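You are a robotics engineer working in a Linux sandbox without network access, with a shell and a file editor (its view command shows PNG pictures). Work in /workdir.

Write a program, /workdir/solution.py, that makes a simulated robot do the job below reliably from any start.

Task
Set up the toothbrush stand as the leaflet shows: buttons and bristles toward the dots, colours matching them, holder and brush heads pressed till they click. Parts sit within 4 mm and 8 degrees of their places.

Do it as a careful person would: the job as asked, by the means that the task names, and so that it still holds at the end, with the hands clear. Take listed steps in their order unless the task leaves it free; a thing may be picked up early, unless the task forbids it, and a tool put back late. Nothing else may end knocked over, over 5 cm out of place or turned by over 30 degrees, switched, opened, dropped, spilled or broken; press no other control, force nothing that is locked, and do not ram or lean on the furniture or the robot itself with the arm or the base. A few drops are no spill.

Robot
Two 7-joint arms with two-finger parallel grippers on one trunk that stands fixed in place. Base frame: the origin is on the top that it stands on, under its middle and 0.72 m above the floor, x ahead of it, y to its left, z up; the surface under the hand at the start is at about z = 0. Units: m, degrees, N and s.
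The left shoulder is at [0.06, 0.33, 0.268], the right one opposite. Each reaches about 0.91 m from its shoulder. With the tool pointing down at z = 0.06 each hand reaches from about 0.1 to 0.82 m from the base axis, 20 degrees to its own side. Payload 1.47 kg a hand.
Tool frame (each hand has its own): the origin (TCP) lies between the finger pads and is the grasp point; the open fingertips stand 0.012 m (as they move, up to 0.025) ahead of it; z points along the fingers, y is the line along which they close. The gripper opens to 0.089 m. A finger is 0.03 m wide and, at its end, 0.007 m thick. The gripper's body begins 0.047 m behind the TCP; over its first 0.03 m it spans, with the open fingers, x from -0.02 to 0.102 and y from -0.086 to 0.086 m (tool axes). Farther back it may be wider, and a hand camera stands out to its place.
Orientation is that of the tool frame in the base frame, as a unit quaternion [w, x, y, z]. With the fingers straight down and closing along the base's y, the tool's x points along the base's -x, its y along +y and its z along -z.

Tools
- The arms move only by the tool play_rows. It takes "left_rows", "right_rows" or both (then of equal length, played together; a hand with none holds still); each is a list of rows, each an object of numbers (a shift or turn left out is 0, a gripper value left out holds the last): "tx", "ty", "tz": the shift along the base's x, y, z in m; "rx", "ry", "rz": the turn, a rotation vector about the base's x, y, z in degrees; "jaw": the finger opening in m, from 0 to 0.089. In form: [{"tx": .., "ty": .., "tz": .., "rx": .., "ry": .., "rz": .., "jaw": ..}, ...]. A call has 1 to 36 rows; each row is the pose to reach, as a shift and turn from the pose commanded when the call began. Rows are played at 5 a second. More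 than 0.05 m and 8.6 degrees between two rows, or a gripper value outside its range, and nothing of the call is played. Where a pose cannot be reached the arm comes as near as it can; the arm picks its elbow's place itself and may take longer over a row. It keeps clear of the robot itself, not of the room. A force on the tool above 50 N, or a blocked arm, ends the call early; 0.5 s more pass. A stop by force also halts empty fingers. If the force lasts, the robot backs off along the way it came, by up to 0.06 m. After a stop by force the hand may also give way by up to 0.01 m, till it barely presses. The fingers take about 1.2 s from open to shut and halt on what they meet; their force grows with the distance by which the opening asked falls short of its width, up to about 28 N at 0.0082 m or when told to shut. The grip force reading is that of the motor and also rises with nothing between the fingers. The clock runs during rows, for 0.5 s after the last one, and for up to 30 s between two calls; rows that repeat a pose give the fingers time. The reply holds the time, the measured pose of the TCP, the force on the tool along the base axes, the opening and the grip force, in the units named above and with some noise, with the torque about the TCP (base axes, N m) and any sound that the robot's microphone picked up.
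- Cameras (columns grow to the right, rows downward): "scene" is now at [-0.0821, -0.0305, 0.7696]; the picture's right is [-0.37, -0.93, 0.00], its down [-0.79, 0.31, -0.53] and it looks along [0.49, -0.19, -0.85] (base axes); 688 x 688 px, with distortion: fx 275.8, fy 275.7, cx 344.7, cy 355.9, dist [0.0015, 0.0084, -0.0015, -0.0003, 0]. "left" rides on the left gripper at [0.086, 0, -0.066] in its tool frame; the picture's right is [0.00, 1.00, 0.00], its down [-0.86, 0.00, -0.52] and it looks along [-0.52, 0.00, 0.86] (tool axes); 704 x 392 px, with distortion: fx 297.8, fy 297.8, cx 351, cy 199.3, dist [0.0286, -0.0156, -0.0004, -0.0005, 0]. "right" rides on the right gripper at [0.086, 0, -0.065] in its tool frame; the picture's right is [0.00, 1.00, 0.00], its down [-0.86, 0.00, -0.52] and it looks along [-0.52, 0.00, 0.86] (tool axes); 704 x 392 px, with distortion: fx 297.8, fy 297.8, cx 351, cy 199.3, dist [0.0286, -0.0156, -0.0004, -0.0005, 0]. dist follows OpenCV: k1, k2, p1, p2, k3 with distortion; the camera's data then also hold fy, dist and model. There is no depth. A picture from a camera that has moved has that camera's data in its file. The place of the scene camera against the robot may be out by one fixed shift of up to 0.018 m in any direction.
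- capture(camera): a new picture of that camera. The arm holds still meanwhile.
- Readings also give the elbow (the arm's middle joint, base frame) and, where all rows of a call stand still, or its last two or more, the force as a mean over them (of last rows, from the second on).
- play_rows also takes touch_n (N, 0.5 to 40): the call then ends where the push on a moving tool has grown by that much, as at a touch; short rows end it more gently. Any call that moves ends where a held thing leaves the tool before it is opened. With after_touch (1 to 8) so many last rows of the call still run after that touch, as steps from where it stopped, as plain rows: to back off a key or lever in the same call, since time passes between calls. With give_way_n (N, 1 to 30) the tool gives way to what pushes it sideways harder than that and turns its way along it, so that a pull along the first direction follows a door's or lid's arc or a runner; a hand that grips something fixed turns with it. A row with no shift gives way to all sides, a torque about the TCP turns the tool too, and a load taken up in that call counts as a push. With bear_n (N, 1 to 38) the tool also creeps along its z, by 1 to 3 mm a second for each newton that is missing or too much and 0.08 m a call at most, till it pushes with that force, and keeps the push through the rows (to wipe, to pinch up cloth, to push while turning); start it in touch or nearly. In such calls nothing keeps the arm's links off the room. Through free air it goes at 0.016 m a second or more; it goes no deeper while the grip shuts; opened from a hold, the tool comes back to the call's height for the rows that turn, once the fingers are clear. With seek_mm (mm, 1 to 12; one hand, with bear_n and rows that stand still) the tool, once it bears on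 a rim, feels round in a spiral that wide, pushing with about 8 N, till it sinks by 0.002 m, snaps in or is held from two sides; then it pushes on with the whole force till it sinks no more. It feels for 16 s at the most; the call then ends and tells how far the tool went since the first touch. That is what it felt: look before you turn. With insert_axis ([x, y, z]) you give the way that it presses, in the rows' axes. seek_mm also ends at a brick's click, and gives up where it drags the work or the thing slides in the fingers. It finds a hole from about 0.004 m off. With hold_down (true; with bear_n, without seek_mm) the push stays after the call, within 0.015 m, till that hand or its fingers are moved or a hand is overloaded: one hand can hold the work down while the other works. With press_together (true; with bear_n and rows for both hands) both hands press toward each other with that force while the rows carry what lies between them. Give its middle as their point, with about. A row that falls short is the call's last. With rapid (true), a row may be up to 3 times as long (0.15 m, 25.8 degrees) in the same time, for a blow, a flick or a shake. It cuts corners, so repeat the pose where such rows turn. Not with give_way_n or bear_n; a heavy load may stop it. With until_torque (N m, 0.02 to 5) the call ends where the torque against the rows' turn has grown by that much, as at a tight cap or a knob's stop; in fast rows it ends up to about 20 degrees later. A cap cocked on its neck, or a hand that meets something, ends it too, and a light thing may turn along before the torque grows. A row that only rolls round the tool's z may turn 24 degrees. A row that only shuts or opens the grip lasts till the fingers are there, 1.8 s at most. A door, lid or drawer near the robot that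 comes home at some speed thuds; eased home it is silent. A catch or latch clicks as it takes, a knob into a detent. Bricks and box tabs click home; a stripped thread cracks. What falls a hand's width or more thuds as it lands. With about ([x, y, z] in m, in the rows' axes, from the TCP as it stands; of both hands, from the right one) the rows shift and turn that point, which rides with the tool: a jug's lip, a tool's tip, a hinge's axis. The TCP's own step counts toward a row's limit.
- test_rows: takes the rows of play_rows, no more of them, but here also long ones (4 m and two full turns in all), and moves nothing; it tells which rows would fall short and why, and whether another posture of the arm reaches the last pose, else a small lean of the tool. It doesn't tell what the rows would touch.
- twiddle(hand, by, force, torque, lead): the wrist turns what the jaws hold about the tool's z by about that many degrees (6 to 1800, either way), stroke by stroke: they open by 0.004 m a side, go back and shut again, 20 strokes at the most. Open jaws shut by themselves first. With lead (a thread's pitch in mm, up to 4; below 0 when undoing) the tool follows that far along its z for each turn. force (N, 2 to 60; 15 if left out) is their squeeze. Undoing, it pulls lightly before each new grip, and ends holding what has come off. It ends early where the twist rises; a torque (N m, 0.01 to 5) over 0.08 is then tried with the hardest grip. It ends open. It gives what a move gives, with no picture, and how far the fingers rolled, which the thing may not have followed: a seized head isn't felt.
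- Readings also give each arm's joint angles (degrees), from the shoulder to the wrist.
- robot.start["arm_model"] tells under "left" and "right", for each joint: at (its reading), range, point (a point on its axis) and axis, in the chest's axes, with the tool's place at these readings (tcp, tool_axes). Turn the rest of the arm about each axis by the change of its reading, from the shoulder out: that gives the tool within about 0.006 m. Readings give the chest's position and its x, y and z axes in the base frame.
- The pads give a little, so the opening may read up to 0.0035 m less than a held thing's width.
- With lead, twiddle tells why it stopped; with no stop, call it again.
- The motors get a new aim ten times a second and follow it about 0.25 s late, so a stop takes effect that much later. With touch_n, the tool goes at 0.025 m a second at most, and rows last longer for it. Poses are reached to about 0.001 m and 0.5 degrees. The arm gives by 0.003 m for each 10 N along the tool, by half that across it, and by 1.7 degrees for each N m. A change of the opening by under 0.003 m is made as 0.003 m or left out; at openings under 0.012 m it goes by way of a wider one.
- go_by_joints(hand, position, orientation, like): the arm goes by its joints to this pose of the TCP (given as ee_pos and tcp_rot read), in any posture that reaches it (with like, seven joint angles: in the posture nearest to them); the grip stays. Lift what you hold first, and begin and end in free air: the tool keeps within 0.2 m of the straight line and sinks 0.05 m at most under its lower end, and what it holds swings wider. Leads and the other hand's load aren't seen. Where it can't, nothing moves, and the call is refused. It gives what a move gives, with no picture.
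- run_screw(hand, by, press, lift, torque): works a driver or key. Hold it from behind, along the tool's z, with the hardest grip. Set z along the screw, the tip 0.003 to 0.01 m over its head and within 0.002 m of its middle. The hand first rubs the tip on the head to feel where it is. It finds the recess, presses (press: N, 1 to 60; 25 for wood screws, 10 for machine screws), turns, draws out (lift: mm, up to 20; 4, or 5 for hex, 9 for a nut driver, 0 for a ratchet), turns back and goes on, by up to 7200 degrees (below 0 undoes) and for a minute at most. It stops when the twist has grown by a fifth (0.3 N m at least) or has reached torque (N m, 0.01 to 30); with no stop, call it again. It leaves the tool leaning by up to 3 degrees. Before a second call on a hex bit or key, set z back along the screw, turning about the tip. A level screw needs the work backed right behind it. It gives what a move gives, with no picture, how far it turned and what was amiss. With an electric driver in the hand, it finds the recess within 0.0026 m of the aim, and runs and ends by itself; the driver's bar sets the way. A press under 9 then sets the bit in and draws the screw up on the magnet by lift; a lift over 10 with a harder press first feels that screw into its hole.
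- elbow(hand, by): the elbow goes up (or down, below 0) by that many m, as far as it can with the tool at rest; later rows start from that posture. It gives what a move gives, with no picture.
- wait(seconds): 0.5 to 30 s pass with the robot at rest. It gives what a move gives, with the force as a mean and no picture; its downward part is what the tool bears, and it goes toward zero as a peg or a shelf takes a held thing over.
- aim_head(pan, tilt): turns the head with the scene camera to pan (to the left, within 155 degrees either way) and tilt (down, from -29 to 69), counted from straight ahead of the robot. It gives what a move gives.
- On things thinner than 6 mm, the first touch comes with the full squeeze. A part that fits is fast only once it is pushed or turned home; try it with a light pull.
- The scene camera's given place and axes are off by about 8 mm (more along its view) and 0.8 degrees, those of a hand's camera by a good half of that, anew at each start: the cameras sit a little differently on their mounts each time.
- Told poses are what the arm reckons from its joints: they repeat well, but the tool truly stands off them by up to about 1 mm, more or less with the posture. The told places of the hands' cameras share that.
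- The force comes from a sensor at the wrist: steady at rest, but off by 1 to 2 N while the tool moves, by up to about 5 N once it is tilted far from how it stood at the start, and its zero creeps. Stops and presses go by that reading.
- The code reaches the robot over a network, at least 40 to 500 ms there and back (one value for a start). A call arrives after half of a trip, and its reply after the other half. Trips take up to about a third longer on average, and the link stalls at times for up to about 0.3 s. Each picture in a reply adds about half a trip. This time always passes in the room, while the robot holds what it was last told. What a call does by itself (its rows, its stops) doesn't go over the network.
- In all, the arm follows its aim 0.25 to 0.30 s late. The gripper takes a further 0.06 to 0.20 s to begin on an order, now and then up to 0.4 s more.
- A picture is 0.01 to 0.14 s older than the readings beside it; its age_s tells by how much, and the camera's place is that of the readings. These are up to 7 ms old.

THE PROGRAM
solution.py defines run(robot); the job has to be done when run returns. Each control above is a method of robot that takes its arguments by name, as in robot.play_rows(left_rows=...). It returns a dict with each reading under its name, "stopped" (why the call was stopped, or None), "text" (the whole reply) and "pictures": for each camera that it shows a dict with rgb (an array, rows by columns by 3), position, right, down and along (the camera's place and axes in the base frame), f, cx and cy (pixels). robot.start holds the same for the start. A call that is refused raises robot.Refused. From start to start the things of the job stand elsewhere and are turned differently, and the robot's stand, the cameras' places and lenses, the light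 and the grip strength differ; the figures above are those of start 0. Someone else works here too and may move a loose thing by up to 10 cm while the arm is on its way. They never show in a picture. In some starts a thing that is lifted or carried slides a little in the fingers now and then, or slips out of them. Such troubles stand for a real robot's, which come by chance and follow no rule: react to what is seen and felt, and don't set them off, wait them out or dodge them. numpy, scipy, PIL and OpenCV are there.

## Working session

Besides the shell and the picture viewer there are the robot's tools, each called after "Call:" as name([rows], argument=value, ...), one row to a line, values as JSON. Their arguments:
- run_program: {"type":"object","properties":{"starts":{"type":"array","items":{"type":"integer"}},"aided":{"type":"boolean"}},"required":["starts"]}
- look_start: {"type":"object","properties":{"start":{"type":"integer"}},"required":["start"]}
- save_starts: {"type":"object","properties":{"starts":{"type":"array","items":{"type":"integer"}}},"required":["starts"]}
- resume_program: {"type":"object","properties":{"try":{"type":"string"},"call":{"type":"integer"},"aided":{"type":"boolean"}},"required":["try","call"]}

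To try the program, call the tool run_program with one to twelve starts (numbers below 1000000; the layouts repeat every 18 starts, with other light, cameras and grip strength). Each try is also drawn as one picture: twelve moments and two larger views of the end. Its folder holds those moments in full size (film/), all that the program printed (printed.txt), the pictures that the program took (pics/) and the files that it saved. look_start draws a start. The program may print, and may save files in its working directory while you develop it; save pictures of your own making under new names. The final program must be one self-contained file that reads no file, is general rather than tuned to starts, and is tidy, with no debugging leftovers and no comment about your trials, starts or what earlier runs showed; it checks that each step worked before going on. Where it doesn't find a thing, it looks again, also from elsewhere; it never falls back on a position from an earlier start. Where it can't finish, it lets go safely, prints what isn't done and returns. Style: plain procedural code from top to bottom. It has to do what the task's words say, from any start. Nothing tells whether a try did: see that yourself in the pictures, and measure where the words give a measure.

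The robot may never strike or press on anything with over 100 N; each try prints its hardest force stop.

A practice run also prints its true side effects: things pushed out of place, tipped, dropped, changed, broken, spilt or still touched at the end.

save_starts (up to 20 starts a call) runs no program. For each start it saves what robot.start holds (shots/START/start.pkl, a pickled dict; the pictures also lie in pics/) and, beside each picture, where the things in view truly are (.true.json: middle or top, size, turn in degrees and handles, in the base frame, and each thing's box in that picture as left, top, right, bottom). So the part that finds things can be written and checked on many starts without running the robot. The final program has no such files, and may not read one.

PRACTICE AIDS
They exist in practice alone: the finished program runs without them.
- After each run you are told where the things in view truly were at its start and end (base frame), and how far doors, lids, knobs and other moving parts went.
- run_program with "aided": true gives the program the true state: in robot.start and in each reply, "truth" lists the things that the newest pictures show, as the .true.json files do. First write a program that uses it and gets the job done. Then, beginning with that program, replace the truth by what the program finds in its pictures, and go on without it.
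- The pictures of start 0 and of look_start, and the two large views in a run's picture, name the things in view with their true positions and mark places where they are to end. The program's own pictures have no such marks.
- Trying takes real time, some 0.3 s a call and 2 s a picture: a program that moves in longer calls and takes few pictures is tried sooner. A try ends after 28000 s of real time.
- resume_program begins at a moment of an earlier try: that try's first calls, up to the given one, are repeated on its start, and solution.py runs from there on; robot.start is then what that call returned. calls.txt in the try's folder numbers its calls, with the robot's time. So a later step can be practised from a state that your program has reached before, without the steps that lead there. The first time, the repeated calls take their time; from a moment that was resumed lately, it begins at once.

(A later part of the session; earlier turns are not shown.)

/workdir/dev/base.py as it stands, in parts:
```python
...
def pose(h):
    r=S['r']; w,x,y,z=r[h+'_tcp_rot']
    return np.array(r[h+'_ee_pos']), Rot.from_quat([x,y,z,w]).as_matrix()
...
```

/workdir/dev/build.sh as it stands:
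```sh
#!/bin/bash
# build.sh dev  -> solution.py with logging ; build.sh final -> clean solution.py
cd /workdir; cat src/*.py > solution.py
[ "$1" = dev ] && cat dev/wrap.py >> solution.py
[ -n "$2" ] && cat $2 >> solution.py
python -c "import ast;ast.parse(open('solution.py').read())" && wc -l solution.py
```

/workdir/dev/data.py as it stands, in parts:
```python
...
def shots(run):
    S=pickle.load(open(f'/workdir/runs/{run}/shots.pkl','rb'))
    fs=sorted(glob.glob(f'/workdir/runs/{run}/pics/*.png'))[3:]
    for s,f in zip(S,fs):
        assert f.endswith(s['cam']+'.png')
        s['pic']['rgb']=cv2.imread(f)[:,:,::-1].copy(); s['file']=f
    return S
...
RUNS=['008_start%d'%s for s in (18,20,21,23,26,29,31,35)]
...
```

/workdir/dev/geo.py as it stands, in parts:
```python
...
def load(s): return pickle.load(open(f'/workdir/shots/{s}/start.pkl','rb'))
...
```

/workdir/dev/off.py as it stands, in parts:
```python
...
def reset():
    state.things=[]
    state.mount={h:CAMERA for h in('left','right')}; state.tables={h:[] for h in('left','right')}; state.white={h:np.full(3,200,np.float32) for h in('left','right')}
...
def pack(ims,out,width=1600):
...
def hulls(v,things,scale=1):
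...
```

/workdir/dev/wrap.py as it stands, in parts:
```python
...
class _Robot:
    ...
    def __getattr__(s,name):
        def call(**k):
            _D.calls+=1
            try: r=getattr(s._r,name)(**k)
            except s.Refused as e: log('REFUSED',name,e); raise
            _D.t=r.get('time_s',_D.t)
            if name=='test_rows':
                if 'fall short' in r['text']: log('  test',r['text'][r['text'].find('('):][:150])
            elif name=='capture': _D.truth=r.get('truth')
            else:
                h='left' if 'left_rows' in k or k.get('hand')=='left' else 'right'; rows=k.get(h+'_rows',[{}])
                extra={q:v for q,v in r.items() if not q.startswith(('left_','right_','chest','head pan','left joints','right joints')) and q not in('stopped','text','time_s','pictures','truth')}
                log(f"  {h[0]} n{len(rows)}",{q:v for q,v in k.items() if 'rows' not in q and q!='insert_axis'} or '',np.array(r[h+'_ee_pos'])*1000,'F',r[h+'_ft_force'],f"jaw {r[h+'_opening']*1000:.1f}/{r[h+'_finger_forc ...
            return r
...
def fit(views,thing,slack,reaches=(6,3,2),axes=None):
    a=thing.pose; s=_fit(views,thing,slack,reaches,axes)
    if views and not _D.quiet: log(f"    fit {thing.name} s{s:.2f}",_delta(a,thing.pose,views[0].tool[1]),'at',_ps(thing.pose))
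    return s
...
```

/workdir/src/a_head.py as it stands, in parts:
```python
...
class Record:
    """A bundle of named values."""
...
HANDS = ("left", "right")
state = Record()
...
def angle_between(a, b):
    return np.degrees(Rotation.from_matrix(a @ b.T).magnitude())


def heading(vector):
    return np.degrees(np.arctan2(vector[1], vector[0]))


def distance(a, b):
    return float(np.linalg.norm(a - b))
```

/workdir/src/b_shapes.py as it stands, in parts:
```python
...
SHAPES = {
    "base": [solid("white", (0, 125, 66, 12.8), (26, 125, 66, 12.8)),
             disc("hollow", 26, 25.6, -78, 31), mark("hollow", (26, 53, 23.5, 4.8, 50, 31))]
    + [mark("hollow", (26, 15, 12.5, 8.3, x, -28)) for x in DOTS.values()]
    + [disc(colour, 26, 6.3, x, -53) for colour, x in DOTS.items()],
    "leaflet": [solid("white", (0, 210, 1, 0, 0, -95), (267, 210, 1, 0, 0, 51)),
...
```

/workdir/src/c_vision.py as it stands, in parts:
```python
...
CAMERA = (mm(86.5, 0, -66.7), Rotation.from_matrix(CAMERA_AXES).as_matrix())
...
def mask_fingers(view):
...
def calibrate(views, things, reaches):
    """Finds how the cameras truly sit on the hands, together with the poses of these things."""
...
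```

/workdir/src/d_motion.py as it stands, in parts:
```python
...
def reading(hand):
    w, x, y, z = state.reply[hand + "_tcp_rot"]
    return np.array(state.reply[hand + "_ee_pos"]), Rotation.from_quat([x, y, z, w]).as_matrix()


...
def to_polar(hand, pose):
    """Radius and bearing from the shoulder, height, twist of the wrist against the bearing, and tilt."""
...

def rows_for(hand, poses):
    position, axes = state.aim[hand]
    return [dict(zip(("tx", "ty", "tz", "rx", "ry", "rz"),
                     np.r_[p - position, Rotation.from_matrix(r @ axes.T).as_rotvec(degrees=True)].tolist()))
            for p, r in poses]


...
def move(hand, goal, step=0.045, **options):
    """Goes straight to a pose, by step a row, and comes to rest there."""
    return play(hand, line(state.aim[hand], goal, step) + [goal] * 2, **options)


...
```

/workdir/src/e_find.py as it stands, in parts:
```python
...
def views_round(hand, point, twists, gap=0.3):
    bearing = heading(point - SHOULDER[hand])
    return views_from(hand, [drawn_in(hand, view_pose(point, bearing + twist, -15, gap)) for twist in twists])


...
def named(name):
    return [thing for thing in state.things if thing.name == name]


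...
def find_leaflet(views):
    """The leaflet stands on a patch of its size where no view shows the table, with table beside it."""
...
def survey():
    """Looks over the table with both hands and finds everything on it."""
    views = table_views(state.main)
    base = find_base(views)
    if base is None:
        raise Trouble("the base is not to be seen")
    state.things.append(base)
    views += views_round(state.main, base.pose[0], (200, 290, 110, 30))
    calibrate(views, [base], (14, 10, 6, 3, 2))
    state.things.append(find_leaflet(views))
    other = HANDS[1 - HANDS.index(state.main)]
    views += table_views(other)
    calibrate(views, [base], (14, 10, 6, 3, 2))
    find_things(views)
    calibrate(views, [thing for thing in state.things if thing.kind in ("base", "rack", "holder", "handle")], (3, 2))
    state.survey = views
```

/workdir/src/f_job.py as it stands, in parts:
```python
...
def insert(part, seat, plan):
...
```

```bash
cd /workdir && ls runs && cat runs/011_start1/log.txt | head -70 | cut -c1-220; cat dev/mot.py | head -60
```

```text
002_start1
003_start1
004_start1
005_start1
006_start19
007_start1
007_start2
007_start4
007_start6
008_start18
008_start20
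008_start21
008_start23
008_start26
008_start29
008_start31
008_start35
009_start26
010_start19
011_start1
011_start14
[2 8s]   r n35  [ 306.1 -285.7  420.1] F [0.0, 0.0, 0.1] jaw 88.8/0.1  
[4 10s]   l n10  [422.6 499.4 340.1] F [0.2, 0.3, -0.3] jaw 88.8/0.0  
[5 10s]   look left
[7 14s]   l n14  [559.5 330.1 340.2] F [0.2, 0.3, -0.3] jaw 88.8/0.0  
[8 14s]   look left
[10 18s]   l n17  [387.7 100.5 340.3] F [-0.2, 0.4, 0.1] jaw 88.8/0.1  
[11 18s]   look left
[13 22s]   l n17  [220.6 -14.2 339.8] F [-0.5, 0.1, 0.1] jaw 88.8/0.0  
[14 22s]   look left
[16 27s]   l n19  [249.9   0.9 340.3] F [-0.3, -0.3, -0.3] jaw 88.8/0.1  
[17 27s]   look left
[19 31s]   l n16  [468.  139.9 339.5] F [-0.3, -0.4, -0.5] jaw 88.8/0.1  
[20 31s]   look left
[22 34s]   l n16  [608.3 377.3 339.6] F [-0.4, -0.2, -0.4] jaw 88.8/0.0  
[23 34s]   look left
[25 38s]   l n15  [450.1 555.1 339.9] F [-0.6, -0.1, -0.2] jaw 88.8/0.0  
[26 38s]   look left
[28 44s]   l n22  [431.1 186.8 182.7] F [-0.4, -0.3, 0.1] jaw 88.8/0.0  
[29 44s]   look left
[31 49s]   l n20  [370.4 257.6 182.4] F [-0.2, 0.2, 0.2] jaw 88.8/0.1  
[32 49s]   look left
[33 49s]   test (row 26: joint 2, 7 at its end (1 is at the shoulder); short by 0.003 m and 54.0 degrees; another posture of the arm reaches the last pose)
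[33 49s] TROUBLE in travel : there is no free way for the left hand
[34 49s]   test (row 24: joint 2, 7 at its end (1 is at the shoulder); short by 0.001 m and 33.0 degrees; another posture of the arm reaches the last pose)
[34 49s] TROUBLE in travel : there is no free way for the left hand
[34 49s]     fit leaflet s0.71 d[ 9.  -3.2  2.4] r[ 1.1  0.  -3.9] at [516.5  70.5   0. ] y-136.0 t0.0
[34 49s]     fit leaflet s0.07 d[-5.9  1.  -1. ] r[ 0.2 -0.  -0.9] at [518.1  62.5   0. ] y40.9 t0.0
[34 49s]     fit leaflet s0.00 d[0. 0. 0.] r[0. 0. 0.] at [1044.  480.    0.] y0.0 t0.0
[34 49s]     fit leaflet s0.03 d[-4.2 -4.3 -1.1] r[-0.6  0.   2.3] at [1046.1  474.3   -0. ] y177.6 t0.0
[34 49s] Traceback (most recent call last):
  File "solution.py", line 1139, in run
    try: _run(_Robot(robot))
         ~~~~^^^^^^^^^^^^^^^
  File "solution.py", line 1063, in run
    survey()
    ~~~~~~^^
  File "solution.py", line 1120, in g
    try: r=f(*a,**k)
           ~^^^^^^^^
  File "solution.py", line 821, in survey
    state.things.append(find_leaflet(views))
                        ~~~~~~~~~~~~^^^^^^^
  File "solution.py", line 787, in find_leaflet
    support = fit(best_views(views, leaflet, 8), leaflet, (20, 20, 0, 0, 0, 10), (16, 10, 6, 3))
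  File "solution.py", line 1112, in fit
    if not _D.quiet: log(f"    fit {thing.name} s{s:.2f}",_delta(a,thing.pose,views[0].tool[1]),'at',_ps(thing.pose))
                                                                              ~~~~~^^^
IndexError: list index out of range

[34 49s] END
import numpy as np, cv2, json, os, pickle, time
from scipy.spatial.transform import Rotation
np.set_printoptions(precision=4,suppress=True,linewidth=200)
HANDS=('left','right'); SIDE={'left':1,'right':-1}
SHOULDER={h:np.array([0.06,0.33*SIDE[h],0.268]) for h in HANDS}
CAM=np.array([0.086,0,-0.066]); AL=np.array([-0.5176,0,0.8556])
class W: pass
w=W()
LOG=open('log.txt','w')
def log(*a): print(*a,file=LOG,flush=True)
def rot(axis,deg): return Rotation.from_euler(axis,deg,degrees=True).as_matrix()
def tool(yaw,tilt=0): return rot('z',yaw)@rot('y',-tilt)@np.diag([-1.,1,-1])
def reading(h):
    q=w.r[h+'_tcp_rot']
    return np.array(w.r[h+'_ee_pos']),Rotation.from_quat([*q[1:],q[0]]).as_matrix()
def bearing(h,p): return np.degrees(np.arctan2(p[1]-SHOULDER[h][1],p[0]-SHOULDER[h][0]))
def yaw_tilt(R):
    yaw=np.degrees(np.arctan2(-R[0,1],R[1,1])); z=rot('z',-yaw)@R[:,2]
    return yaw,np.degrees(np.arctan2(z[0],-z[2]))
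def row(h,p,R):
    p0,R0=w.cmd[h]
    return dict(zip(('tx','ty','tz','rx','ry','rz'),map(float,np.r_[p-p0,Rotation.from_matrix(R@R0.T).as_rotvec(degrees=True)])))
def line(a,b,step=0.045):
    d=b[0]-a[0]; rv=Rotation.from_matrix(b[1]@a[1].T).as_rotvec()
    n=int(max(1,np.ceil(np.linalg.norm(d)/step),np.ceil(np.degrees(np.linalg.norm(rv))/8.3)))
    return [(a[0]+d*k/n,Rotation.from_rotvec(rv*k/n).as_matrix()@a[1]) for k in range(1,n+1)]
def play(h,poses,jaw=None,**kw):
    for k in range(0,len(poses),20):
        part=poses[k:k+20]; rows=[row(h,*q) for q in part]
        if jaw is not None:
            for r in rows: r['jaw']=float(jaw)
        w.r=w.robot.play_rows(**{h+'_rows':rows},**kw)
        w.cmd[h]=part[-1]
        p,R=reading(h)
        off=np.linalg.norm(p-part[-1][0]); ang=np.degrees(Rotation.from_matrix(R@part[-1][1].T).magnitude())
        extra=[k for k in w.r if not k.startswith(('left_','right_','chest','head pan','left joints','right joints')) and k not in('stopped','text','time_s','pictures','truth')]
        log(f"t{w.r['time_s']} {h} {p} yt{np.round(yaw_tilt(R))} off {off*1000:.1f} {ang:.1f} F{w.r[h+'_ft_force']} jaw {w.r[h+'_opening']} {w.r[h+'_finger_force']} q{np.round(w.r[h+'_joint angles']).astype(int)}",w.r['stopped'] or '',[(k,w.r[k]) for k in extra] or '')
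        if w.r['stopped'] or off>0.004 or ang>2 or 'bear_n' in kw:
            w.cmd[h]=(p,R); return False
    return True
def swing(h,a,b,phi0=None):
    c=SHOULDER[h]
    def cyl(q):
        yaw,tilt=yaw_tilt(q[1]); th=bearing(h,q[0])
        return np.array([np.hypot(*(q[0]-c)[:2]),th,q[0][2],(yaw-th)%360,tilt])
    u,v=cyl(a),cyl(b)
    if phi0 is not None: u[3]+=360*round((phi0-u[3])/360)
    for n in range(1,200):
        out=[]
        for k in range(1,n+1):
            r,th,z,phi,tilt=u+(v-u)*k/n
            out.append((np.array([c[0]+r*np.cos(np.radians(th)),c[1]+r*np.sin(np.radians(th)),z]),tool(phi+th,tilt)))
        if all(len(line(x,y))==1 for x,y in zip([a]+out,out)): return out
def route(h,p,R,z=0.33):
    a=w.cmd[h]; p=np.array(p,float)
    up=(np.r_[a[0][:2],max(z,a[0][2])],a[1]); over=(np.r_[p[:2],max(z,p[2])],R)
    out=(line(a,up) if up[0][2]>a[0][2]+1e-4 else [])+swing(h,up,over,180+SIDE[h]*w.r[h+'_joint angles'][6])
    return out+(line(over,(p,R)) if over[0][2]>p[2]+1e-4 else [])
def travel(h,p,R,z=0.33,jaw=None): return play(h,route(h,p,R,z),jaw)
def move(h,p,R=None,jaw=None,step=0.045,**kw): return play(h,line(w.cmd[h],(np.array(p,float),w.cmd[h][1] if R is None else R),step),jaw,**kw)
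```

```bash
cd /workdir && python - <<'E'
import sys; sys.path.insert(0,'dev')
from off import *
for run in ['008_start18','008_start20']:
    S=shots(run.split('start')[1] if False else RUNS[0] if run.endswith('18') else RUNS[1])
    for s in S:
        if s['cam']=='scene': continue
        h=s['cam']; state.reply=s['r']
        if h+'_joint angles' in s['r']:
            print(h,to_polar(h,reading(h))*[100,1,100,1,1],s['r'][h+'_joint angles'])
E
```

```text
left [23.9321 -9.8402 41.96   39.9987 -0.1704] [27.6, -42.8, -9.4, 120.0, -6.2, 102.4, -130.5]
right [ 40.0334 -24.9071  34.02    24.8921 -15.0605] [-72.2, -5.1, 48.3, 100.6, -2.3, 96.4, 155.5]
right [ 50.04     0.0458  33.99    24.9817 -14.9192] [-37.6, 27.1, 57.8, 73.0, -24.9, 106.4, 171.2]
right [ 39.9515  34.9908  34.04    25.0392 -14.8344] [-40.4, -13.7, 70.3, 101.0, 5.0, 96.3, 147.9]
right [ 37.9189  64.942   34.02    60.0142 -15.1656] [-2.6, -29.9, 58.4, 110.8, 10.7, 90.4, 105.8]
right [ 38.0555  59.9787  34.01   150.0253 -15.0424] [28.7, -34.1, 27.4, 129.8, 9.5, 67.6, 21.2]
right [ 44.9897  25.1638  33.98   179.9924 -14.8296] [16.1, -17.7, 7.8, 121.0, 3.0, 61.7, -2.4]
right [ 54.9306  -4.8979  34.04   180.07    -9.8768] [0.8, 5.8, -6.1, 94.3, 0.8, 70.1, -0.6]
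right [ 45.031  -29.9185  33.98   199.9087  -9.7806] [-11.1, -13.8, -18.2, 114.9, -1.0, 69.0, -18.8]
right [ 18.4928  15.2687  23.76   203.5033 -14.8708] [8.8, -81.8, -2.5, 168.4, 5.1, 80.6, -30.8]
right [ 21.6751  24.6496  23.97   263.9022  -0.093 ] [36.2, -55.6, -8.7, 156.3, -7.2, 79.2, -75.9]
right [ 24.5612  14.7661  23.79   333.9288 -15.2155] [56.7, -43.5, -37.4, 143.1, -14.9, 86.3, -135.9]
right [ 23.5807  15.9754  23.92   152.6602   0.2394] [-1.1, -51.3, 13.0, 154.1, 10.6, 76.9, 16.0]
right [ 22.2751  32.2917  23.46    76.3318 -20.0866] [-15.0, -71.4, 46.9, 151.6, 24.2, 87.3, 76.9]
right [19.6734 15.4773 23.92   33.1924  0.1044] [-37.5, -75.4, 32.2, 155.9, 31.3, 95.9, 106.4]
right [19.6585 15.4289 23.97   33.2408  0.2561] [-37.5, -75.5, 32.1, 156.0, 31.3, 95.9, 106.4]
right [19.6585 15.4289 23.96   33.2408  0.2561] [-37.5, -75.5, 32.1, 156.0, 31.3, 95.9, 106.4]
left [ 35.958  -59.9982  36.     334.9419  -0.1549] [-33.3, -60.3, 49.5, 112.9, 44.2, 108.9, 109.4]
left [ 44.9597 -69.969   36.01   329.9338 -10.1971] [-42.2, -51.9, 70.6, 87.5, 41.0, 111.1, 114.3]
left [ 41.9285 -64.9996  35.99   260.0005  -9.7334] [-19.0, -43.5, 60.7, 107.4, 29.4, 90.1, 52.4]
right [ 23.9436   9.8597  41.97   320.2332  -0.1107] [25.3, -42.4, -8.1, 120.0, -5.5, 102.2, -132.0]
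left [ 39.9959  24.9953  34.13   335.0194 -14.7048] [-39.8, -3.7, 17.5, 100.7, -4.4, 96.5, 157.5]
left [ 50.06     0.0458  33.96   335.0263 -15.0579] [-19.0, 19.9, 29.0, 73.7, -13.8, 103.2, 163.4]
left [ 39.9728 -34.9345  33.96   334.8642 -15.2976] [-4.4, -4.3, 41.0, 100.6, -3.4, 96.6, 156.1]
left [ 37.9872 -65.0068  33.99   299.8169 -14.8635] [12.0, -21.0, 50.2, 111.0, 2.4, 89.3, 114.0]
left [ 37.9836 -59.9857  33.98   209.6274 -15.154 ] [37.3, -32.3, 21.2, 130.2, 4.6, 66.9, 25.1]
left [ 45.0217 -24.92    33.96   179.7606 -14.7187] [24.6, -17.3, 0.3, 120.8, 0.2, 61.8, -0.4]
left [ 55.0713   5.0211  33.99   179.9199 -10.1045] [8.4, 6.0, -14.4, 94.4, 1.8, 69.8, -1.3]
left [ 45.0445  29.8206  33.98   159.9789 -10.1433] [-3.3, -14.8, -24.8, 115.2, -3.2, 68.7, -17.1]
left [ 20.0531 -12.4699  23.85   203.1053 -14.8818] [8.2, -77.8, 8.8, 167.4, 3.3, 76.3, 21.4]
left [ 23.2504  -3.7731  23.94   264.6899  -0.1615] [-19.9, -53.9, 18.0, 154.4, 14.7, 78.4, 68.8]
left [ 26.1234 -12.9404  23.81   333.6787 -15.0482] [-41.9, -47.7, 46.7, 140.4, 21.3, 87.9, 128.5]
left [ 25.088  -11.7757  23.93   152.6223   0.3624] [16.8, -46.2, -3.9, 152.5, -3.0, 73.9, -24.2]
left [ 23.6732   3.4631  23.42    77.3082 -20.1017] [32.1, -57.8, -41.0, 151.3, -13.9, 79.9, -89.2]
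left [ 21.243  -12.3679  23.99    33.1005  -0.1127] [52.5, -64.8, -27.5, 155.4, -24.7, 86.9, -117.8]
left [ 21.2354 -12.4     23.99    33.1326   0.0921] [52.4, -65.0, -27.4, 155.6, -24.7, 86.9, -117.8]
left [ 21.2354 -12.4     23.99    33.1326   0.0921] [52.4, -65.0, -27.4, 155.6, -24.7, 86.9, -117.8]
right [35.9831 59.9292 35.97   24.8031  0.0074] [-35.6, -62.6, 49.1, 112.8, 45.9, 110.8, 107.9]
right [ 44.9973  69.9864  36.02    29.8747 -10.0233] [-42.8, -52.8, 70.0, 87.3, 42.0, 111.8, 113.8]
right [ 41.9829  65.0342  35.95   100.2134  -9.9328] [-19.9, -44.9, 60.6, 107.5, 30.5, 90.5, 51.3]
```

```bash
cd /workdir && python - <<'E'
import re
p='src/d_motion.py'; s=open(p).read()
a=s.index('def rows_for'); b=s.index('def move(')
s=s[:a]+'''def rows_for(hand, poses, longest_turn):
    """Rows for the poses, up to the one that is turned farther than this from the hand's aim."""
    position, axes = state.aim[hand]
    rows, spin = [], np.zeros(3)
    for p, r in poses:
        short = Rotation.from_matrix(r @ axes.T).as_rotvec(degrees=True)
        spin = min(short, short * (1 - 360 / (np.linalg.norm(short) + 1e-9)), key=lambda way: distance(way, spin))
        if np.linalg.norm(spin) > longest_turn:
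            break
        rows.append(dict(zip(("tx", "ty", "tz", "rx", "ry", "rz"), np.r_[p - position, spin].tolist())))
    return rows


def reachable(hand, poses):
    """Asks the robot whether the arm can go through these poses."""
    kept = [poses[k] for k in np.unique(np.linspace(0, len(poses) - 1, 36).round().astype(int))]
    try:
        return "fall short" not in state.robot.test_rows(**{hand + "_rows": rows_for(hand, kept, 290)})["text"]
    except state.robot.Refused:
        return False


def play(hand, poses, jaw=None, **options):
    """Plays one row for each pose; gives whether the hand arrived."""
    while poses:
        rows = [row if jaw is None else dict(row, jaw=float(jaw)) for row in rows_for(hand, poses[:36], 170)]
        last, poses = poses[len(rows) - 1], poses[len(rows):]
        state.reply = state.robot.play_rows(**{hand + "_rows": rows}, **options)
        position, axes = reading(hand)
        kept_axes = angle_between(axes, last[1]) < 1.5
        if state.reply["stopped"] or "bear_n" in options or not kept_axes or distance(position, last[0]) > 0.004:
            state.aim[hand] = position, last[1] if kept_axes else axes
            return False
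        state.aim[hand] = last
    return True


'''+s[b:]
open(p,'w').write(s)
p='src/e_find.py'; s=open(p).read()
s=s.replace('''    views += views_round(state.main, base.pose[0], (200, 290, 110, 30))
    calibrate(views, [base], (14, 10, 6, 3, 2))
    state.things.append(find_leaflet(views))
''','''    calibrate(views, [base], (14, 10, 6, 3, 2))
    state.things.append(find_leaflet(views))
    views += views_round(state.main, base.pose[0], (200, 290, 110, 30), 0.35)
''')
open(p,'w').write(s)
p='dev/wrap.py'; s=open(p).read()
s=s.replace('''{r[h+'_finger_force']}",''','''{r[h+'_finger_force']}",np.round(r[h+'_joint angles']).astype(int) if len(rows)>12 and len(k)==1 else '',''')
open(p,'w').write(s)
E
dev/build.sh dev
```

```text
1147 solution.py
```

Call:
run_program(starts=[1,14], aided=true)

```text
start 1: the program ran to its end; ended at 118 s after 54 calls; force stops 0; side effects: none; picture: runs/012_start1/film.png
truly, at the start (base frame, m): toothbrush base middle [0.366, 0.19, 0.013], turned 44.0 degrees; toothbrush handle middle [0.27, 0.059, 0.07], turned -139.0 degrees; colour ring middle [0.643, 0.55, 0.004], turned 117.0 degrees; bristle cover middle [0.377, 0.577, 0.013], turned -36.0 degrees; toothbrush handle middle [0.201, 0.05, 0.07], turned -117.0 degrees; colour ring middle [0.494, 0.421, 0.004], turned -151.0 degrees; bristle cover middle [0.47, 0.46, 0.013], turned -129.0 degrees; toothbrush handle middle [0.169, -0.03, 0.07], turned -99.0 degrees; colour ring middle [0.662, 0.328, 0.004], turned 179.0 degrees; bristle cover middle [0.509, 0.644, 0.013], turned 129.0 degrees; toothbrush handle middle [0.11, 0.018, 0.07], turned -107.0 degrees; colour ring middle [0.616, 0.444, 0.012], turned 70.0 degrees; bristle cover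 middle [0.723, 0.322, 0.013], turned -82.0 degrees; tooth tumbler middle [0.313, 0.349, 0.038], turned -134.0 degrees; mint paste tube middle [0.249, -0.033, 0.056], turned 47.0 degrees; sand timer middle [0.288, -0.081, 0.038], turned 97.0 degrees
truly, at the end (base frame, m): toothbrush base middle [0.366, 0.19, 0.013], turned 44.0 degrees; toothbrush handle middle [0.27, 0.059, 0.07], turned -139.0 degrees; colour ring middle [0.643, 0.55, 0.004], turned 117.0 degrees; bristle cover middle [0.377, 0.577, 0.013], turned -36.0 degrees; toothbrush handle middle [0.201, 0.05, 0.07], turned -117.0 degrees; colour ring middle [0.494, 0.421, 0.004], turned -151.0 degrees; bristle cover middle [0.47, 0.46, 0.013], turned -129.0 degrees; toothbrush handle middle [0.169, -0.03, 0.07], turned -99.0 degrees; colour ring middle [0.662, 0.328, 0.004], turned 179.0 degrees; bristle cover middle [0.509, 0.644, 0.013], turned 129.0 degrees; toothbrush handle middle [0.11, 0.018, 0.07], turned -107.0 degrees; colour ring middle [0.616, 0.444, 0.012], turned 70.0 degrees; bristle cover middle [0.723, 0.322, 0.013], turned -82.0 degrees; tooth tumbler middle [0.313, 0.349, 0.038], turned -134.0 degrees; mint paste tube middle [0.249, -0.033, 0.056], turned 47.0 degrees; sand timer middle [0.288, -0.081, 0.038], turned 97.0 degrees

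    holder = set_part(named("holder"), base, (50, 31, 26), 20, 30)
  File "solution.py", line 1126, in g
    try: r=f(*a,**k)
           ~^^^^^^^^
  File "solution.py", line 1052, in set_part
    raise Trouble("no hand can set the %s" % parts[0].name)
<run_path>.Trouble: no hand can set the holder

start 14: the program ran to its end; ended at 81 s after 51 calls; force stops 0; side effects: none; picture: runs/012_start14/film.png
truly, at the start (base frame, m): toothbrush base middle [0.368, -0.261, 0.013], turned -40.0 degrees; toothbrush handle middle [0.477, -0.405, 0.07], turned -28.0 degrees; colour ring middle [0.11, -0.102, 0.004], turned 125.0 degrees; bristle cover middle [0.464, -0.17, 0.013], turned 159.0 degrees; toothbrush handle middle [0.526, -0.484, 0.07], turned -89.0 degrees; colour ring middle [0.17, -0.144, 0.004], turned -120.0 degrees; bristle cover middle [0.274, -0.318, 0.013], turned 129.0 degrees; toothbrush handle middle [0.592, -0.439, 0.07], turned -20.0 degrees; colour ring middle [0.295, 0.03, 0.004], turned -177.0 degrees; bristle cover middle [0.018, -0.094, 0.013], turned 136.0 degrees; toothbrush handle middle [0.466, -0.51, 0.07], turned -12.0 degrees; colour ring middle [0.229, 0.06, 0.004], turned -124.0 degrees; bristle cover middle [0.172, 0.114, 0.013], turned 11.0 degrees; tooth tumbler middle [0.543, -0.349, 0.038], turned -59.0 degrees; mint paste tube middle [0.673, -0.527, 0.056], turned 139.0 degrees; sand timer middle [0.681, -0.441, 0.038], turned 104.0 degrees
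truly, at the end (base frame, m): toothbrush base middle [0.368, -0.261, 0.013], turned -40.0 degrees; toothbrush handle middle [0.477, -0.405, 0.07], turned -28.0 degrees; colour ring middle [0.11, -0.102, 0.004], turned 125.0 degrees; bristle cover middle [0.464, -0.17, 0.013], turned 159.0 degrees; toothbrush handle middle [0.526, -0.484, 0.07], turned -89.0 degrees; colour ring middle [0.17, -0.144, 0.004], turned -120.0 degrees; bristle cover middle [0.274, -0.318, 0.013], turned 129.0 degrees; toothbrush handle middle [0.592, -0.439, 0.07], turned -20.0 degrees; colour ring middle [0.295, 0.03, 0.004], turned -177.0 degrees; bristle cover middle [0.018, -0.094, 0.013], turned 136.0 degrees; toothbrush handle middle [0.466, -0.51, 0.07], turned -12.0 degrees; colour ring middle [0.229, 0.06, 0.004], turned -124.0 degrees; bristle cover middle [0.172, 0.114, 0.013], turned 11.0 degrees; tooth tumbler middle [0.543, -0.349, 0.038], turned -59.0 degrees; mint paste tube middle [0.673, -0.527, 0.056], turned 139.0 degrees; sand timer middle [0.681, -0.441, 0.038], turned 104.0 degrees
e, (50, 31, 26), 20, 30)
  File "solution.py", line 1126, in g
    try: r=f(*a,**k)
           ~^^^^^^^^
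  File "solution.py", line 1052, in set_part
    raise Trouble("no hand can set the %s" % parts[0].name)
                                             ~~~~~^^^
IndexError: list index out of range
```

```bash
cd /workdir && tail -n +19 runs/012_start1/log.txt | grep -v look | cut -c1-200 | head -80; echo;  tail -n +19 runs/012_start14/log.txt | grep -v look | cut -c1-200 | head -50
```

```text
[31 49s]   l n20  [374.1 277.8 224.8] F [-0.2, 0.0, 0.2] jaw 88.8/0.1 [ -3 -29  20 144  -6  66 102]  
[34 55s]   l n23  [365.9 119.3 224.3] F [0.1, 0.0, -0.5] jaw 88.8/0.0 [ 52 -28 -21 146   2  50 -48]  
[35 57s]   l n8  [360.2 102.4 225.1] F [0.3, 0.0, -0.3] jaw 88.8/0.1   
[38 61s]   l n18  [279.7 181.9 224.7] F [0.2, 0.3, -0.1] jaw 88.8/0.1 [  71  -39  -37  144  -11   80 -129]  
[41 67s]   l n27  [286.4 445.  419.9] F [-0.2, 0.1, -0.2] jaw 88.8/0.0 [  9 -47 -19 121 -13 100 -20]  
[42 71s]   l n14  [220.4 521.3 420.3] F [0.0, 0.0, -0.3] jaw 88.8/0.1 [-15 -44 -18 118 -13 104  19]  
[44 76s]   r n20  [237.5  50.6 359.5] F [0.2, -0.3, 0.0] jaw 88.8/0.0 [ -2 -27  56 109  13  84  66]  
[47 80s]   r n17  [214.   93.1 359.6] F [0.4, -0.1, 0.0] jaw 88.8/0.0 [-35 -33  82  90  24 101 128]  
[50 83s]   r n11  [239.2 -17.8 360.3] F [0.1, 0.2, 0.0] jaw 88.8/0.1   
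[51 83s]   search bottle cpu5.9
[51 83s]   search rack cpu0.5 0.75/0.83[559. 366.] 0.42/0.57[524. 326.] 0.32/0.68[1019.  705.] 0.42/0.48[592. 404.] 0.28/0.31[481. 361.]
[51 83s]   search holder cpu2.0 0.55/0.81[150. 226.] 0.40/0.33[176. 204.] 0.43/0.29[124. 249.]
[51 83s]   search tumbler cpu2.2 0.45/0.75[314. 349.] 0.34/0.73[313. 350.] 0.29/0.31[313. 344.]
[51 83s]   search tube cpu7.0 0.35/0.53[250. -33.] 0.18/0.53[250. -33.]
[51 83s]   search timer cpu2.4 0.57/0.78[290. -81.] 0.15/0.77[290. -81.] 0.20/0.28[1052.  659.]
[51 83s]   search handle cpu5.9 0.60/0.93[170. -30.] 0.59/0.85[272.  59.] 0.53/0.87[112.  18.] 0.62/0.73[202.  50.] 0.35/0.86[112.  17.] 0.36/0.81[112.  18.]
[51 83s]   search head cpu2.3 0.48/0.56[636. 409.] 0.43/0.61[562. 324.] 0.44/0.53[599. 366.] 0.40/0.57[525. 282.] 0.21/0.40[636. 244.]
[51 83s]   search blue cover cpu1.2 0.75/0.70[377. 578.] 0.28/0.71[377. 578.] 0.58/0.31[642. 552.]
[51 83s]   search blue ring cpu1.1 0.78/0.76[642. 550.] 0.20/0.84[375. 575.] 0.16/0.70[379. 583.]
[51 83s]   search red cover cpu1.2 0.81/0.85[471. 461.] 0.24/0.87[471. 461.] 0.62/0.31[495. 423.]
[51 83s]   search red ring cpu1.1 0.88/0.79[494. 422.]
[51 83s]   search yellow cover cpu1.3 0.71/0.72[509. 646.] 0.54/0.29[666. 330.] 0.19/0.73[509. 646.]
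[51 83s]   search yellow ring cpu1.2 0.74/0.81[663. 329.]
[51 83s]   search purple cover cpu1.6 0.71/0.91[723. 323.] 0.74/0.38[615. 441.] 0.31/0.88[723. 323.] 0.19/0.54[725. 324.]
[51 83s]   search purple ring cpu1.3 0.23/0.79[728. 324.]
[51 83s]   have base [366.9 190.4  -0.8] y44.3 t0.1
[51 83s]   have leaflet [516.8  70.4   0. ] y-135.9 t0.0
[51 83s]   have rack [558.6 365.3  -0.2] y-131.3 t0.0
[51 83s]   have holder [149.3 226.4  -0.7] y140.0 t0.0
[51 83s]   have tumbler [313.5 349.   -0. ] y-5.8 t0.0
[51 83s]   have tube [250.  -32.6  -0. ] y-132.7 t0.0
[51 83s]   have timer [289.8 -80.8  -0. ] y0.9 t0.0
[51 83s]   have handle [169.9 -29.9  -1. ] y-99.3 t0.1
[51 83s]   have handle [271.6  58.7  -1.1] y-138.9 t0.0
[51 83s]   have handle [111.4  17.5  -1.5] y-106.2 t0.0
[51 83s]   have handle [202.3  50.   -1.4] y-115.7 t0.0
[51 83s]   have head [636.4 408.8   8. ] y-129.2 t0.0
[51 83s]   have head [562.1 324.1   8. ] y-131.2 t0.0
[51 83s]   have head [599.1 366.2   8. ] y-97.5 t0.0
[51 83s]   have head [525.4 282.    8. ] y-119.5 t0.0
[51 83s]   have blue cover [376.8 577.9  -0. ] y145.9 t0.0
[51 83s]   have blue ring [642.1 550.2  -0. ] y1.1 t0.0
[51 83s]   have red cover [470.6 460.9  -0. ] y49.6 t0.0
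[51 83s]   have red ring [494.5 422.2  -0. ] y8.7 t0.0
[51 83s]   have yellow cover [509.  645.6  -0. ] y130.8 t0.0
[51 83s]   have yellow ring [662.7 329.1  -0. ] y0.0 t0.0
[51 83s]   have purple cover [723.4 323.4  -0. ] y98.0 t0.0
[51 83s] mount [ 82.3   1.  -65.6] [ 83.2  -0.9 -66.4]
[53 118s]   r n23  [ 305.8 -286.5  419.9] F [0.3, -0.2, 0.2] jaw 88.8/0.0 [ 11 -40   0 119   0 101   0]  
[54 118s]   test (row 9: joint 2, 4 at its end (1 is at the shoulder); short by 0.027 m and 0.0 degrees; another posture of the arm reaches the last pose)
[54 118s] PLAN holder 3 None
[54 118s] PLAN holder 1 None
[54 118s] TROUBLE in set_part : no hand can set the holder
[54 118s] Traceback (most recent call last):
  File "solution.py", line 1145, in run
    try: _run(_Robot(robot))
         ~~~~^^^^^^^^^^^^^^^
  File "solution.py", line 1071, in run
    holder = set_part(named("holder"), base, (50, 31, 26), 20, 30)
  File "solution.py", line 1126, in g
    try: r=f(*a,**k)
           ~^^^^^^^^
  File "solution.py", line 1052, in set_part
    raise Trouble("no hand can set the %s" % parts[0].name)
<run_path>.Trouble: no hand can set the holder

[54 118s] END

[29 46s]   r n20  [ 440.3 -213.   231.4] F [-0.2, 0.2, 0.1] jaw 88.7/0.1 [ 13 -24   2 144   7  46 -22]  
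[32 51s]   r n20  [ 319.  -187.   231.6] F [-0.1, 0.2, 0.0] jaw 88.7/0.1 [  36  -34  -16  146    7   69 -102]  
[35 56s]   r n23  [ 408.7 -319.3  231.1] F [-0.2, 0.3, 0.0] jaw 88.7/0.1 [-20 -35  25 149   5  53  42]  
[36 59s]   r n8  [ 413.9 -335.1  231.2] F [-0.5, 0.2, -0.1] jaw 88.7/0.0   
[39 63s]   r n18  [ 301.9 -320.6  230.9] F [-0.1, 0.2, 0.1] jaw 88.7/0.0 [-41 -49  40 146  17  84 120]  
[42 69s]   r n24  [ 220.5 -521.4  419.4] F [-0.1, 0.2, 0.0] jaw 88.7/0.1 [-19 -43 -17 119 -11 103  17]  
[44 74s]   l n20  [237.6 -50.1 360.3] F [0.0, 0.2, -0.3] jaw 88.7/0.0 [  4 -24  53 109  10  82  69]  
[47 78s]   l n17  [213.9 -93.  360.3] F [-0.2, 0.1, 0.0] jaw 88.7/0.2 [-33 -24  88  90  17  98 134]  
[50 81s]   l n11  [239.4  18.4 360.3] F [0.1, -0.2, -0.4] jaw 88.7/0.1   
[51 81s]   search bottle cpu6.0
[51 81s]   search rack cpu0.5 0.77/0.67[207. -55.] 0.45/0.34[ 254. -103.] 0.42/0.36[165. -13.] 0.41/0.33[-166.  365.]
[51 81s]   search holder cpu2.0 0.52/0.38[ 272. -429.]
[51 81s]   search tumbler cpu2.1 0.48/0.55[ 543. -348.] 0.31/0.31[ 543. -353.]
[51 81s]   search tube cpu6.1 0.42/0.45[ 672. -527.] 0.18/0.43[ 672. -527.]
[51 81s]   search timer cpu2.0 0.62/0.29[ 681. -441.] 0.13/0.35[ 792. -456.]
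[51 81s]   search handle cpu4.5 0.55/0.69[ 476. -404.] 0.51/0.73[ 525. -483.] 0.51/0.65[ 465. -509.] 0.48/0.63[ 591. -438.] 0.25/0.41[ 525. -478.] 0.24/0.41[ 526. -490.]
[51 81s]   search head cpu1.2 0.58/0.67[208. -12.] 0.60/0.61[248. -52.] 0.57/0.57[169.  27.] 0.55/0.55[288. -91.]
[51 81s]   search blue cover cpu1.4 0.75/0.53[ 464. -169.] 0.85/0.39[ 110. -105.] 0.21/0.53[ 464. -169.] 0.13/0.55[ 462. -170.] 0.14/0.40[ 463. -172.]
[51 81s]   search blue ring cpu1.1 0.83/0.70[ 107. -103.]
[51 81s]   search red cover cpu1.5 0.73/0.43[ 273. -317.] 0.77/0.31[ 165. -145.] 0.21/0.37[ 274. -318.]
[51 81s]   search red ring cpu1.3 0.77/0.65[ 167. -146.] 0.56/0.31[ 270. -318.]
[51 81s]   search yellow cover cpu1.7 0.82/0.59[ 13. -95.] 0.61/0.38[296.  27.] 0.18/0.59[ 13. -96.] 0.13/0.30[  5. -99.]
[51 81s]   search yellow ring cpu1.3 0.62/0.60[294.  30.]
[51 81s]   search purple cover cpu1.7 0.76/0.68[169. 116.] 0.78/0.43[231.  62.] 0.28/0.65[169. 116.] 0.24/0.47[168. 117.]
[51 81s]   search purple ring cpu1.3 0.79/0.70[227.  61.] 0.21/0.50[165. 123.]
[51 81s]   have base [ 366.3 -260.9    2.4] y-40.0 t0.2
[51 81s]   have leaflet [571.2 -85.5   0. ] y-47.1 t0.0
[51 81s]   have rack [207.3 -53.5   3. ] y-45.0 t0.1
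[51 81s]   have tumbler [ 542.5 -348.2    0. ] y2.3 t0.0
[51 81s]   have handle [ 476.1 -403.9    1.2] y-27.5 t0.0
[51 81s]   have handle [ 525.  -483.     1.1] y-88.3 t0.1
[51 81s]   have handle [ 464.7 -509.3    1.4] y-14.4 t0.1
[51 81s]   have handle [ 590.6 -437.8    1.2] y-20.1 t0.0
[51 81s]   have head [208.4 -12.4   8. ] y-45.1 t0.0
[51 81s]   have head [247.8 -51.9   8. ] y-45.9 t0.0
[51 81s]   have head [168.5  27.2   8. ] y-46.5 t0.0
[51 81s]   have head [287.7 -91.5   8. ] y-52.5 t0.0
[51 81s]   have blue cover [ 463.7 -169.5    0. ] y56.7 t0.0
[51 81s]   have blue ring [ 107.  -103.3    0. ] y-13.6 t0.0
[51 81s]   have red ring [ 167.2 -146.1    0. ] y-68.0 t0.0
[51 81s]   have yellow cover [ 13.1 -95.4   0. ] y133.5 t0.0
[51 81s]   have yellow ring [294.5  30.2   0. ] y-2.5 t0.0
[51 81s]   have purple cover [168.7 116.3   0. ] y15.4 t0.0
[51 81s]   have purple ring [227.5  61.2   0. ] y-21.9 t0.0
[51 81s] mount [ 77.7  -0.1 -62.7] [ 82.7  -4.1 -64.6]
[51 81s] Traceback (most recent call last):
  File "solution.py", line 1145, in run
    try: _run(_Robot(robot))
         ~~~~^^^^^^^^^^^^^^^
  File "solution.py", line 1071, in run
```

```bash
cd /workdir && python - <<'E'
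import pickle,numpy as np
s=pickle.load(open('shots/1/start.pkl','rb'))
m=s['arm_model']
for h in ('left',):
    print(h)
    for k,v in m[h].items():
        if isinstance(v,list) and isinstance(v[0],dict):
            for j in v: print(j)
        else: print(k,v)
print([k for k in s])
E
cat dev/data.py; ls runs/010_start19; head -c 3000 runs/010_start19/log.txt
```

```text
left
at [-33.96, -19.67, 12.68, 117.52, 4.21, 81.67, 157.49]
range [[-175.0, 175.0], [-116.0, 118.0], [-175.0, 175.0], [-3.0, 181.0], [-175.0, 175.0], [-95.0, 178.0], [-175.0, 175.0]]
point [[0.06, 0.33, 0.0], [0.06, 0.33, 0.0], [-0.0218, 0.2749, 0.2759], [0.0247, 0.2923, 0.2932], [0.35, 0.4216, 0.3203], [0.35, 0.4216, 0.3203], [0.4202, 0.4509, 0.2234]]
axis [[0.0, 0.0, -1.0], [-0.5587, 0.8294, 0.0], [0.2791, 0.188, -0.9417], [-0.3736, 0.9246, 0.0739], [-0.9135, -0.3806, 0.144], [-0.3844, 0.9232, 0.0011], [-0.0003, -0.0014, 1.0]]
slides [False, False, False, False, False, False, False]
tcp [0.4203, 0.4511, 0.0736]
tool_axes [[-1.0, -0.0017, -0.0003], [-0.0017, 1.0, 0.0014], [0.0003, 0.0014, -1.0]]
['stopped', 'text', 'time_s', 'left_ee_pos', 'left_tcp_rot', 'left_ft_force', 'left_ft_torque', 'left_opening', 'left_finger_force', 'left_joint angles', 'left_elbow', 'right_ee_pos', 'right_tcp_rot', 'right_ft_force', 'right_ft_torque', 'right_opening', 'right_finger_force', 'right_joint angles', 'right_elbow', 'chest position', 'chest axes', 'head pan, tilt', 'pictures', 'arm_model']
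import numpy as np, cv2, pickle, json, glob, sys
from scipy.spatial.transform import Rotation
np.set_printoptions(precision=4,suppress=True,linewidth=200)
def shots(run):
    S=pickle.load(open(f'/workdir/runs/{run}/shots.pkl','rb'))
    fs=sorted(glob.glob(f'/workdir/runs/{run}/pics/*.png'))[3:]
    for s,f in zip(S,fs):
        assert f.endswith(s['cam']+'.png')
        s['pic']['rgb']=cv2.imread(f)[:,:,::-1].copy(); s['file']=f
    return S
def alltruth(S):
    T={}
    for s in S:
        t=s['truth'] or []
        for x in (t['things'] if isinstance(t,dict) else t):
            if not any(y['name']==x['name'] and np.linalg.norm(np.subtract(y['centre'],x['centre']))<0.005 for y in T.values()): T[len(T)]=x
    return list(T.values())
RUNS=['008_start%d'%s for s in (18,20,21,23,26,29,31,35)]
def rz(a): return Rotation.from_euler('z',a,degrees=True).as_matrix()
def proj(p,P,d=None):
    R=np.array([p['right'],p['down'],p['along']]).T; o=np.array(p['position'])
    f=1
    if d is not None:
        o=o+R@d[:3]; R=R@Rotation.from_rotvec(d[3:6]).as_matrix(); f=1+(d[6] if len(d)>6 else 0)
    c=(P-o)@R; x=c[...,0]/c[...,2]; y=c[...,1]/c[...,2]; r2=x*x+y*y; k1,k2,p1,p2,_=p['dist']
    s=1+k1*r2+k2*r2*r2
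    return np.stack([p['cx']+f*p['f']*(x*s+2*p1*x*y+p2*(r2+2*x*x)),p['cy']+f*p['fy']*(y*s+p1*(r2+2*y*y)+2*p2*x*y)],-1)
def ortho(p,c,yaw,z,hx,hy,res,d=None):
    X,Y=np.meshgrid(np.arange(-hx,hx+1e-9,res),np.arange(hy,-hy-1e-9,-res))
    P=np.stack([X,Y,0*X],-1)@rz(yaw).T+[c[0],c[1],z]
    uv=proj(p,P,d).astype(np.float32)
    return cv2.remap(p['rgb'],uv[...,0],uv[...,1],cv2.INTER_CUBIC)
calls.txt
film
film.png
log.txt
pics
printed.txt
solution.py
t4.8 right [ 0.3145 -0.3117  0.4201] yt[140.   0.] off 0.7 0.1 F[0.2, 0.8, 0.3] jaw 0.0889 0.1 q[-24 -41  15 118  10 102  29]  
t9.6 right [ 0.2992 -0.2914  0.4201] yt[-55.  -0.] off 0.5 0.3 F[0.1, 0.3, 0.2] jaw 0.0889 0.0 q[  28  -42  -10  120   -6  102 -107]  
t11.1 right [ 0.2959 -0.2885  0.42  ] yt[-30.  -0.] off 0.5 0.3 F[0.2, 0.3, 0.2] jaw 0.0889 0.0 q[  36  -44  -13  120   -9  103 -126]  
t15.9 left [0.4109 0.3568 0.3503] yt[-156.    0.] off 0.5 0.3 F[0.0, 0.2, 0.0] jaw 0.0889 0.1 q[ -8 -24   2 120   1  84  19]  
t17.3 left [0.4105 0.3303 0.3501] yt[180.   0.] off 0.6 0.3 F[-0.1, 0.0, 0.0] jaw 0.0889 0.1 q[ -2 -24   2 121   0  84  -1]  
T 0.025 180 -30 in 'left hand would fall short: row 14, 15, 16, 17, 18, 19, 20, 21, 22, 23, 24, 25, 26, 27, 28, 29, 30, 31, 32 (row 14: joint 4, 6 at its end (1 is at the shoulder); short by 0.012 m and 0.0 degrees; no clear posture reaches the last pose from here)'
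T 0.025 180 -30 out 'left hand would fall short: row 30, 31, 32, 33, 34, 35 (row 30: the arm is stretched; short by 0.006 m and 0.0 degrees; no clear posture reaches the last pose from here)'
T 0.025 180 -15 in 'left hand would fall short: row 15, 16, 17, 18, 19, 20, 21, 22, 23, 24, 25, 26, 27, 28, 29, 30, 31, 32 (row 15: joint 4 at its end (1 is at the shoulder); short by 0.006 m and 0.0 degrees; no clear posture reaches the last pose from here)'
T 0.025 180 -15 out 'left hand would fall short: row 25, 26, 27, 28, 29, 30, 31, 32, 33, 34, 35 (row 25: the arm is stretched; short by 0.004 m and 0.0 degrees; no clear posture reaches the last pose from here)'
T 0.025 180 0 in 'left hand would fall short: row 20, 21, 22, 23, 24, 25, 26, 27, 28, 29, 30, 31, 32 (row 20: joint 4 at its end (1 is at the shoulder); short by 0.01 m and 0.0 degrees; no clear posture reaches the last pose from here)'
T 0.025 180 0 out 'left hand would fall short: row 19, 20, 21, 22, 23, 24, 25, 26, 27, 28, 29, 30, 31, 32, 33, 34, 35 (row 19: the arm is stretched; short by 0.005 m and 0.0 degrees; no clear posture reaches the last pose from here)'
T 0.025 180 15 in 'left hand would fall short: row 27, 28, 29, 30, 31, 32 (row 27: joint 4 at its end (1 is at the shoulder); short by 0.01 m and 0.0 degrees; no clear posture reaches the last pose from here)'
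T 0.025 180 15 out 'left hand would fall short: row 13, 14, 15, 16, 17, 18, 19, 20, 21, 22, 23, 24, 25, 26, 27, 28, 29, 30, 31, 32, 33, 34, 35 (row 13: the arm is stretched; short by 0.012 m and 0.0 degrees; no clear posture reaches the last pose from here)'
T 0.025 180 30 in 'left hand would fall short: row 30, 31, 32 (row 30: joint 4 at its end (1 is at the shoulder); short by 0.01 m and 0.0 degrees; no clear posture reaches the last pose from here)'
T 0.025 180 30 out 'left hand would fall short: row 1, 2, 6, 7, 8, 9, 10, 11, 12, 13, 14, 15, 16, 17, 18, 19, 20, 21, 22, 23, 24, 25, 26, 27, 28, 29, 30, 31, 32, 33, 34, 35 (row 1: the arm is stretched; short by 0.033 m and 5.0 degrees; no clear posture reaches the last pose fro
```

```bash
cd /workdir && cat >> dev/off.py <<'E'

def load(run):
    """views of a logged run; each has .snap (state before it was used) and .truth"""
    d=f'/workdir/runs/{run}'; V=[]; f=open(d+'/views.pkl','rb')
    fs=sorted(glob.glob(d+'/pics/*.png')); fs=[x for x in fs if not os.path.basename(x).startswith('000_')]
    while True:
        try: v,s,t=pickle.load(f)
        except EOFError: break
        v=Record(**v); v.snap=s; v.truth=t; V.append(v)
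    assert len(fs)>=len(V),(len(fs),len(V))
    reset(); state.mount=dict(V[-1].snap['mount']); state.white=dict(V[-1].snap['white']); state.main=V[-1].snap['main']
    for v,x in zip(V,fs):
        assert x.endswith(v.hand+'.png'); v.file=x; v.rgb=cv2.imread(x)[:,:,::-1].copy(); mask_fingers(v)
    return V
def restore(s):
    state.things=[Record(**dict(t,shape=SHAPES[t['name']])) for t in s['things']]
    state.mount=dict(s['mount']); state.white=dict(s['white']); state.main=s['main']; state.grip=s['grip']
    state.held=None if s['held'] is None else state.things[s['held']]
def truths(V):
    T=[]
    for v in V:
        t=v.truth or []
        for x in (t['things'] if isinstance(t,dict) else t):
            if not any(y['name']==x['name'] and np.linalg.norm(np.subtract(y['centre'],x['centre']))<0.005 for y in T): T.append(x)
    return T
def ps(p): return f"{np.round(p[0]*1000,1)} y{heading(p[1][:,0]):.1f} t{np.degrees(np.arccos(min(1,abs(p[1][2,2])))):.1f}"
E
ls runs/012_start14/pics | head -50 | tr '\n' ' '; cat > tmp/t1.py <<'E'
import sys; sys.path.insert(0,'dev')
from off import *
for run in ('012_start14','012_start1'):
    V=load(run); print(len(V))
    for k in (7,8,12,14): print(k,[np.round(V[k].snap['mount'][h][0]*1000,1) for h in HANDS],[np.round(Rotation.from_matrix(CAMERA[1].T@V[k].snap['mount'][h][1]).as_rotvec(degrees=True),2) for h in HANDS],[ps(t['pose']) for t in V[k].snap['things'] if t['name']=='base'])
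    restore(V[-1].snap)
    b=named('base')[0]
    print([round(fit([v],Record(**b.__dict__),(0,)*6,(2,)),2) for v in V])
    if run.endswith('14'): pack([hulls(v,state.things[3:4]) for v in V[:12]],'tmp/a.png',2120)
E
python tmp/t1.py
```

```text
000_left.json 000_left.png 000_right.json 000_right.png 000_scene.json 000_scene.png 008_right.json 008_right.png 011_right.json 011_right.png 015_right.json 015_right.png 018_right.json 018_right.png 022_right.json 022_right.png 025_right.json 025_right.png 029_right.json 029_right.png 032_right.json 032_right.png 036_right.json 036_right.png 040_right.json 040_right.png 045_right.json 045_right.png 049_right.json 049_right.png 055_left.json 055_left.png 059_left.json 059_left.png 062_left.json 062_left.png 15
7 [array([ 86.5,   0. , -66.7]), array([ 86.5,   0. , -66.7])] [array([0., 0., 0.]), array([0., 0., 0.])] []
8 [array([ 86.5,   0. , -66.7]), array([ 83.1,  -4.2, -65.6])] [array([0., 0., 0.]), array([-0.12,  0.16, -0.37])] ['[ 366.4 -260.8    3.8] y-40.0 t0.2']
12 [array([ 86.5,   0. , -66.7]), array([ 83.1,  -4.2, -65.6])] [array([0., 0., 0.]), array([-0.12,  0.16, -0.37])] ['[ 366.4 -260.8    3.8] y-40.0 t0.2']
14 [array([ 86.5,   0. , -66.7]), array([ 83.1,  -4.2, -65.6])] [array([0., 0., 0.]), array([-0.12,  0.16, -0.37])] ['[ 366.4 -260.8    3.8] y-40.0 t0.2']
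[0.98, 0.95, 1.0, 1.0, 1.0, 0.99, 0.89, 0.96, 1.0, 0.99, 0.96, 0.96, 0.2, 0.15, 0.29]
15
7 [array([ 86.5,   0. , -66.7]), array([ 86.5,   0. , -66.7])] [array([0., 0., 0.]), array([0., 0., 0.])] []
8 [array([ 82.1,   0.8, -64.1]), array([ 86.5,   0. , -66.7])] [array([ 0.24, -0.1 , -0.01]), array([0., 0., 0.])] ['[367.  190.6  -2.5] y44.3 t0.1']
12 [array([ 82.1,   0.8, -64.1]), array([ 86.5,   0. , -66.7])] [array([ 0.24, -0.1 , -0.01]), array([0., 0., 0.])] ['[367.  190.6  -2.5] y44.3 t0.1']
14 [array([ 82.1,   0.8, -64.1]), array([ 86.5,   0. , -66.7])] [array([ 0.24, -0.1 , -0.01]), array([0., 0., 0.])] ['[367.  190.6  -2.5] y44.3 t0.1']
[1.0, 1.0, 1.0, 0.99, 0.92, 0.98, 1.0, 1.0, 0.99, 0.96, 0.99, 0.99, 0.13, 0.25, 0.4]
```

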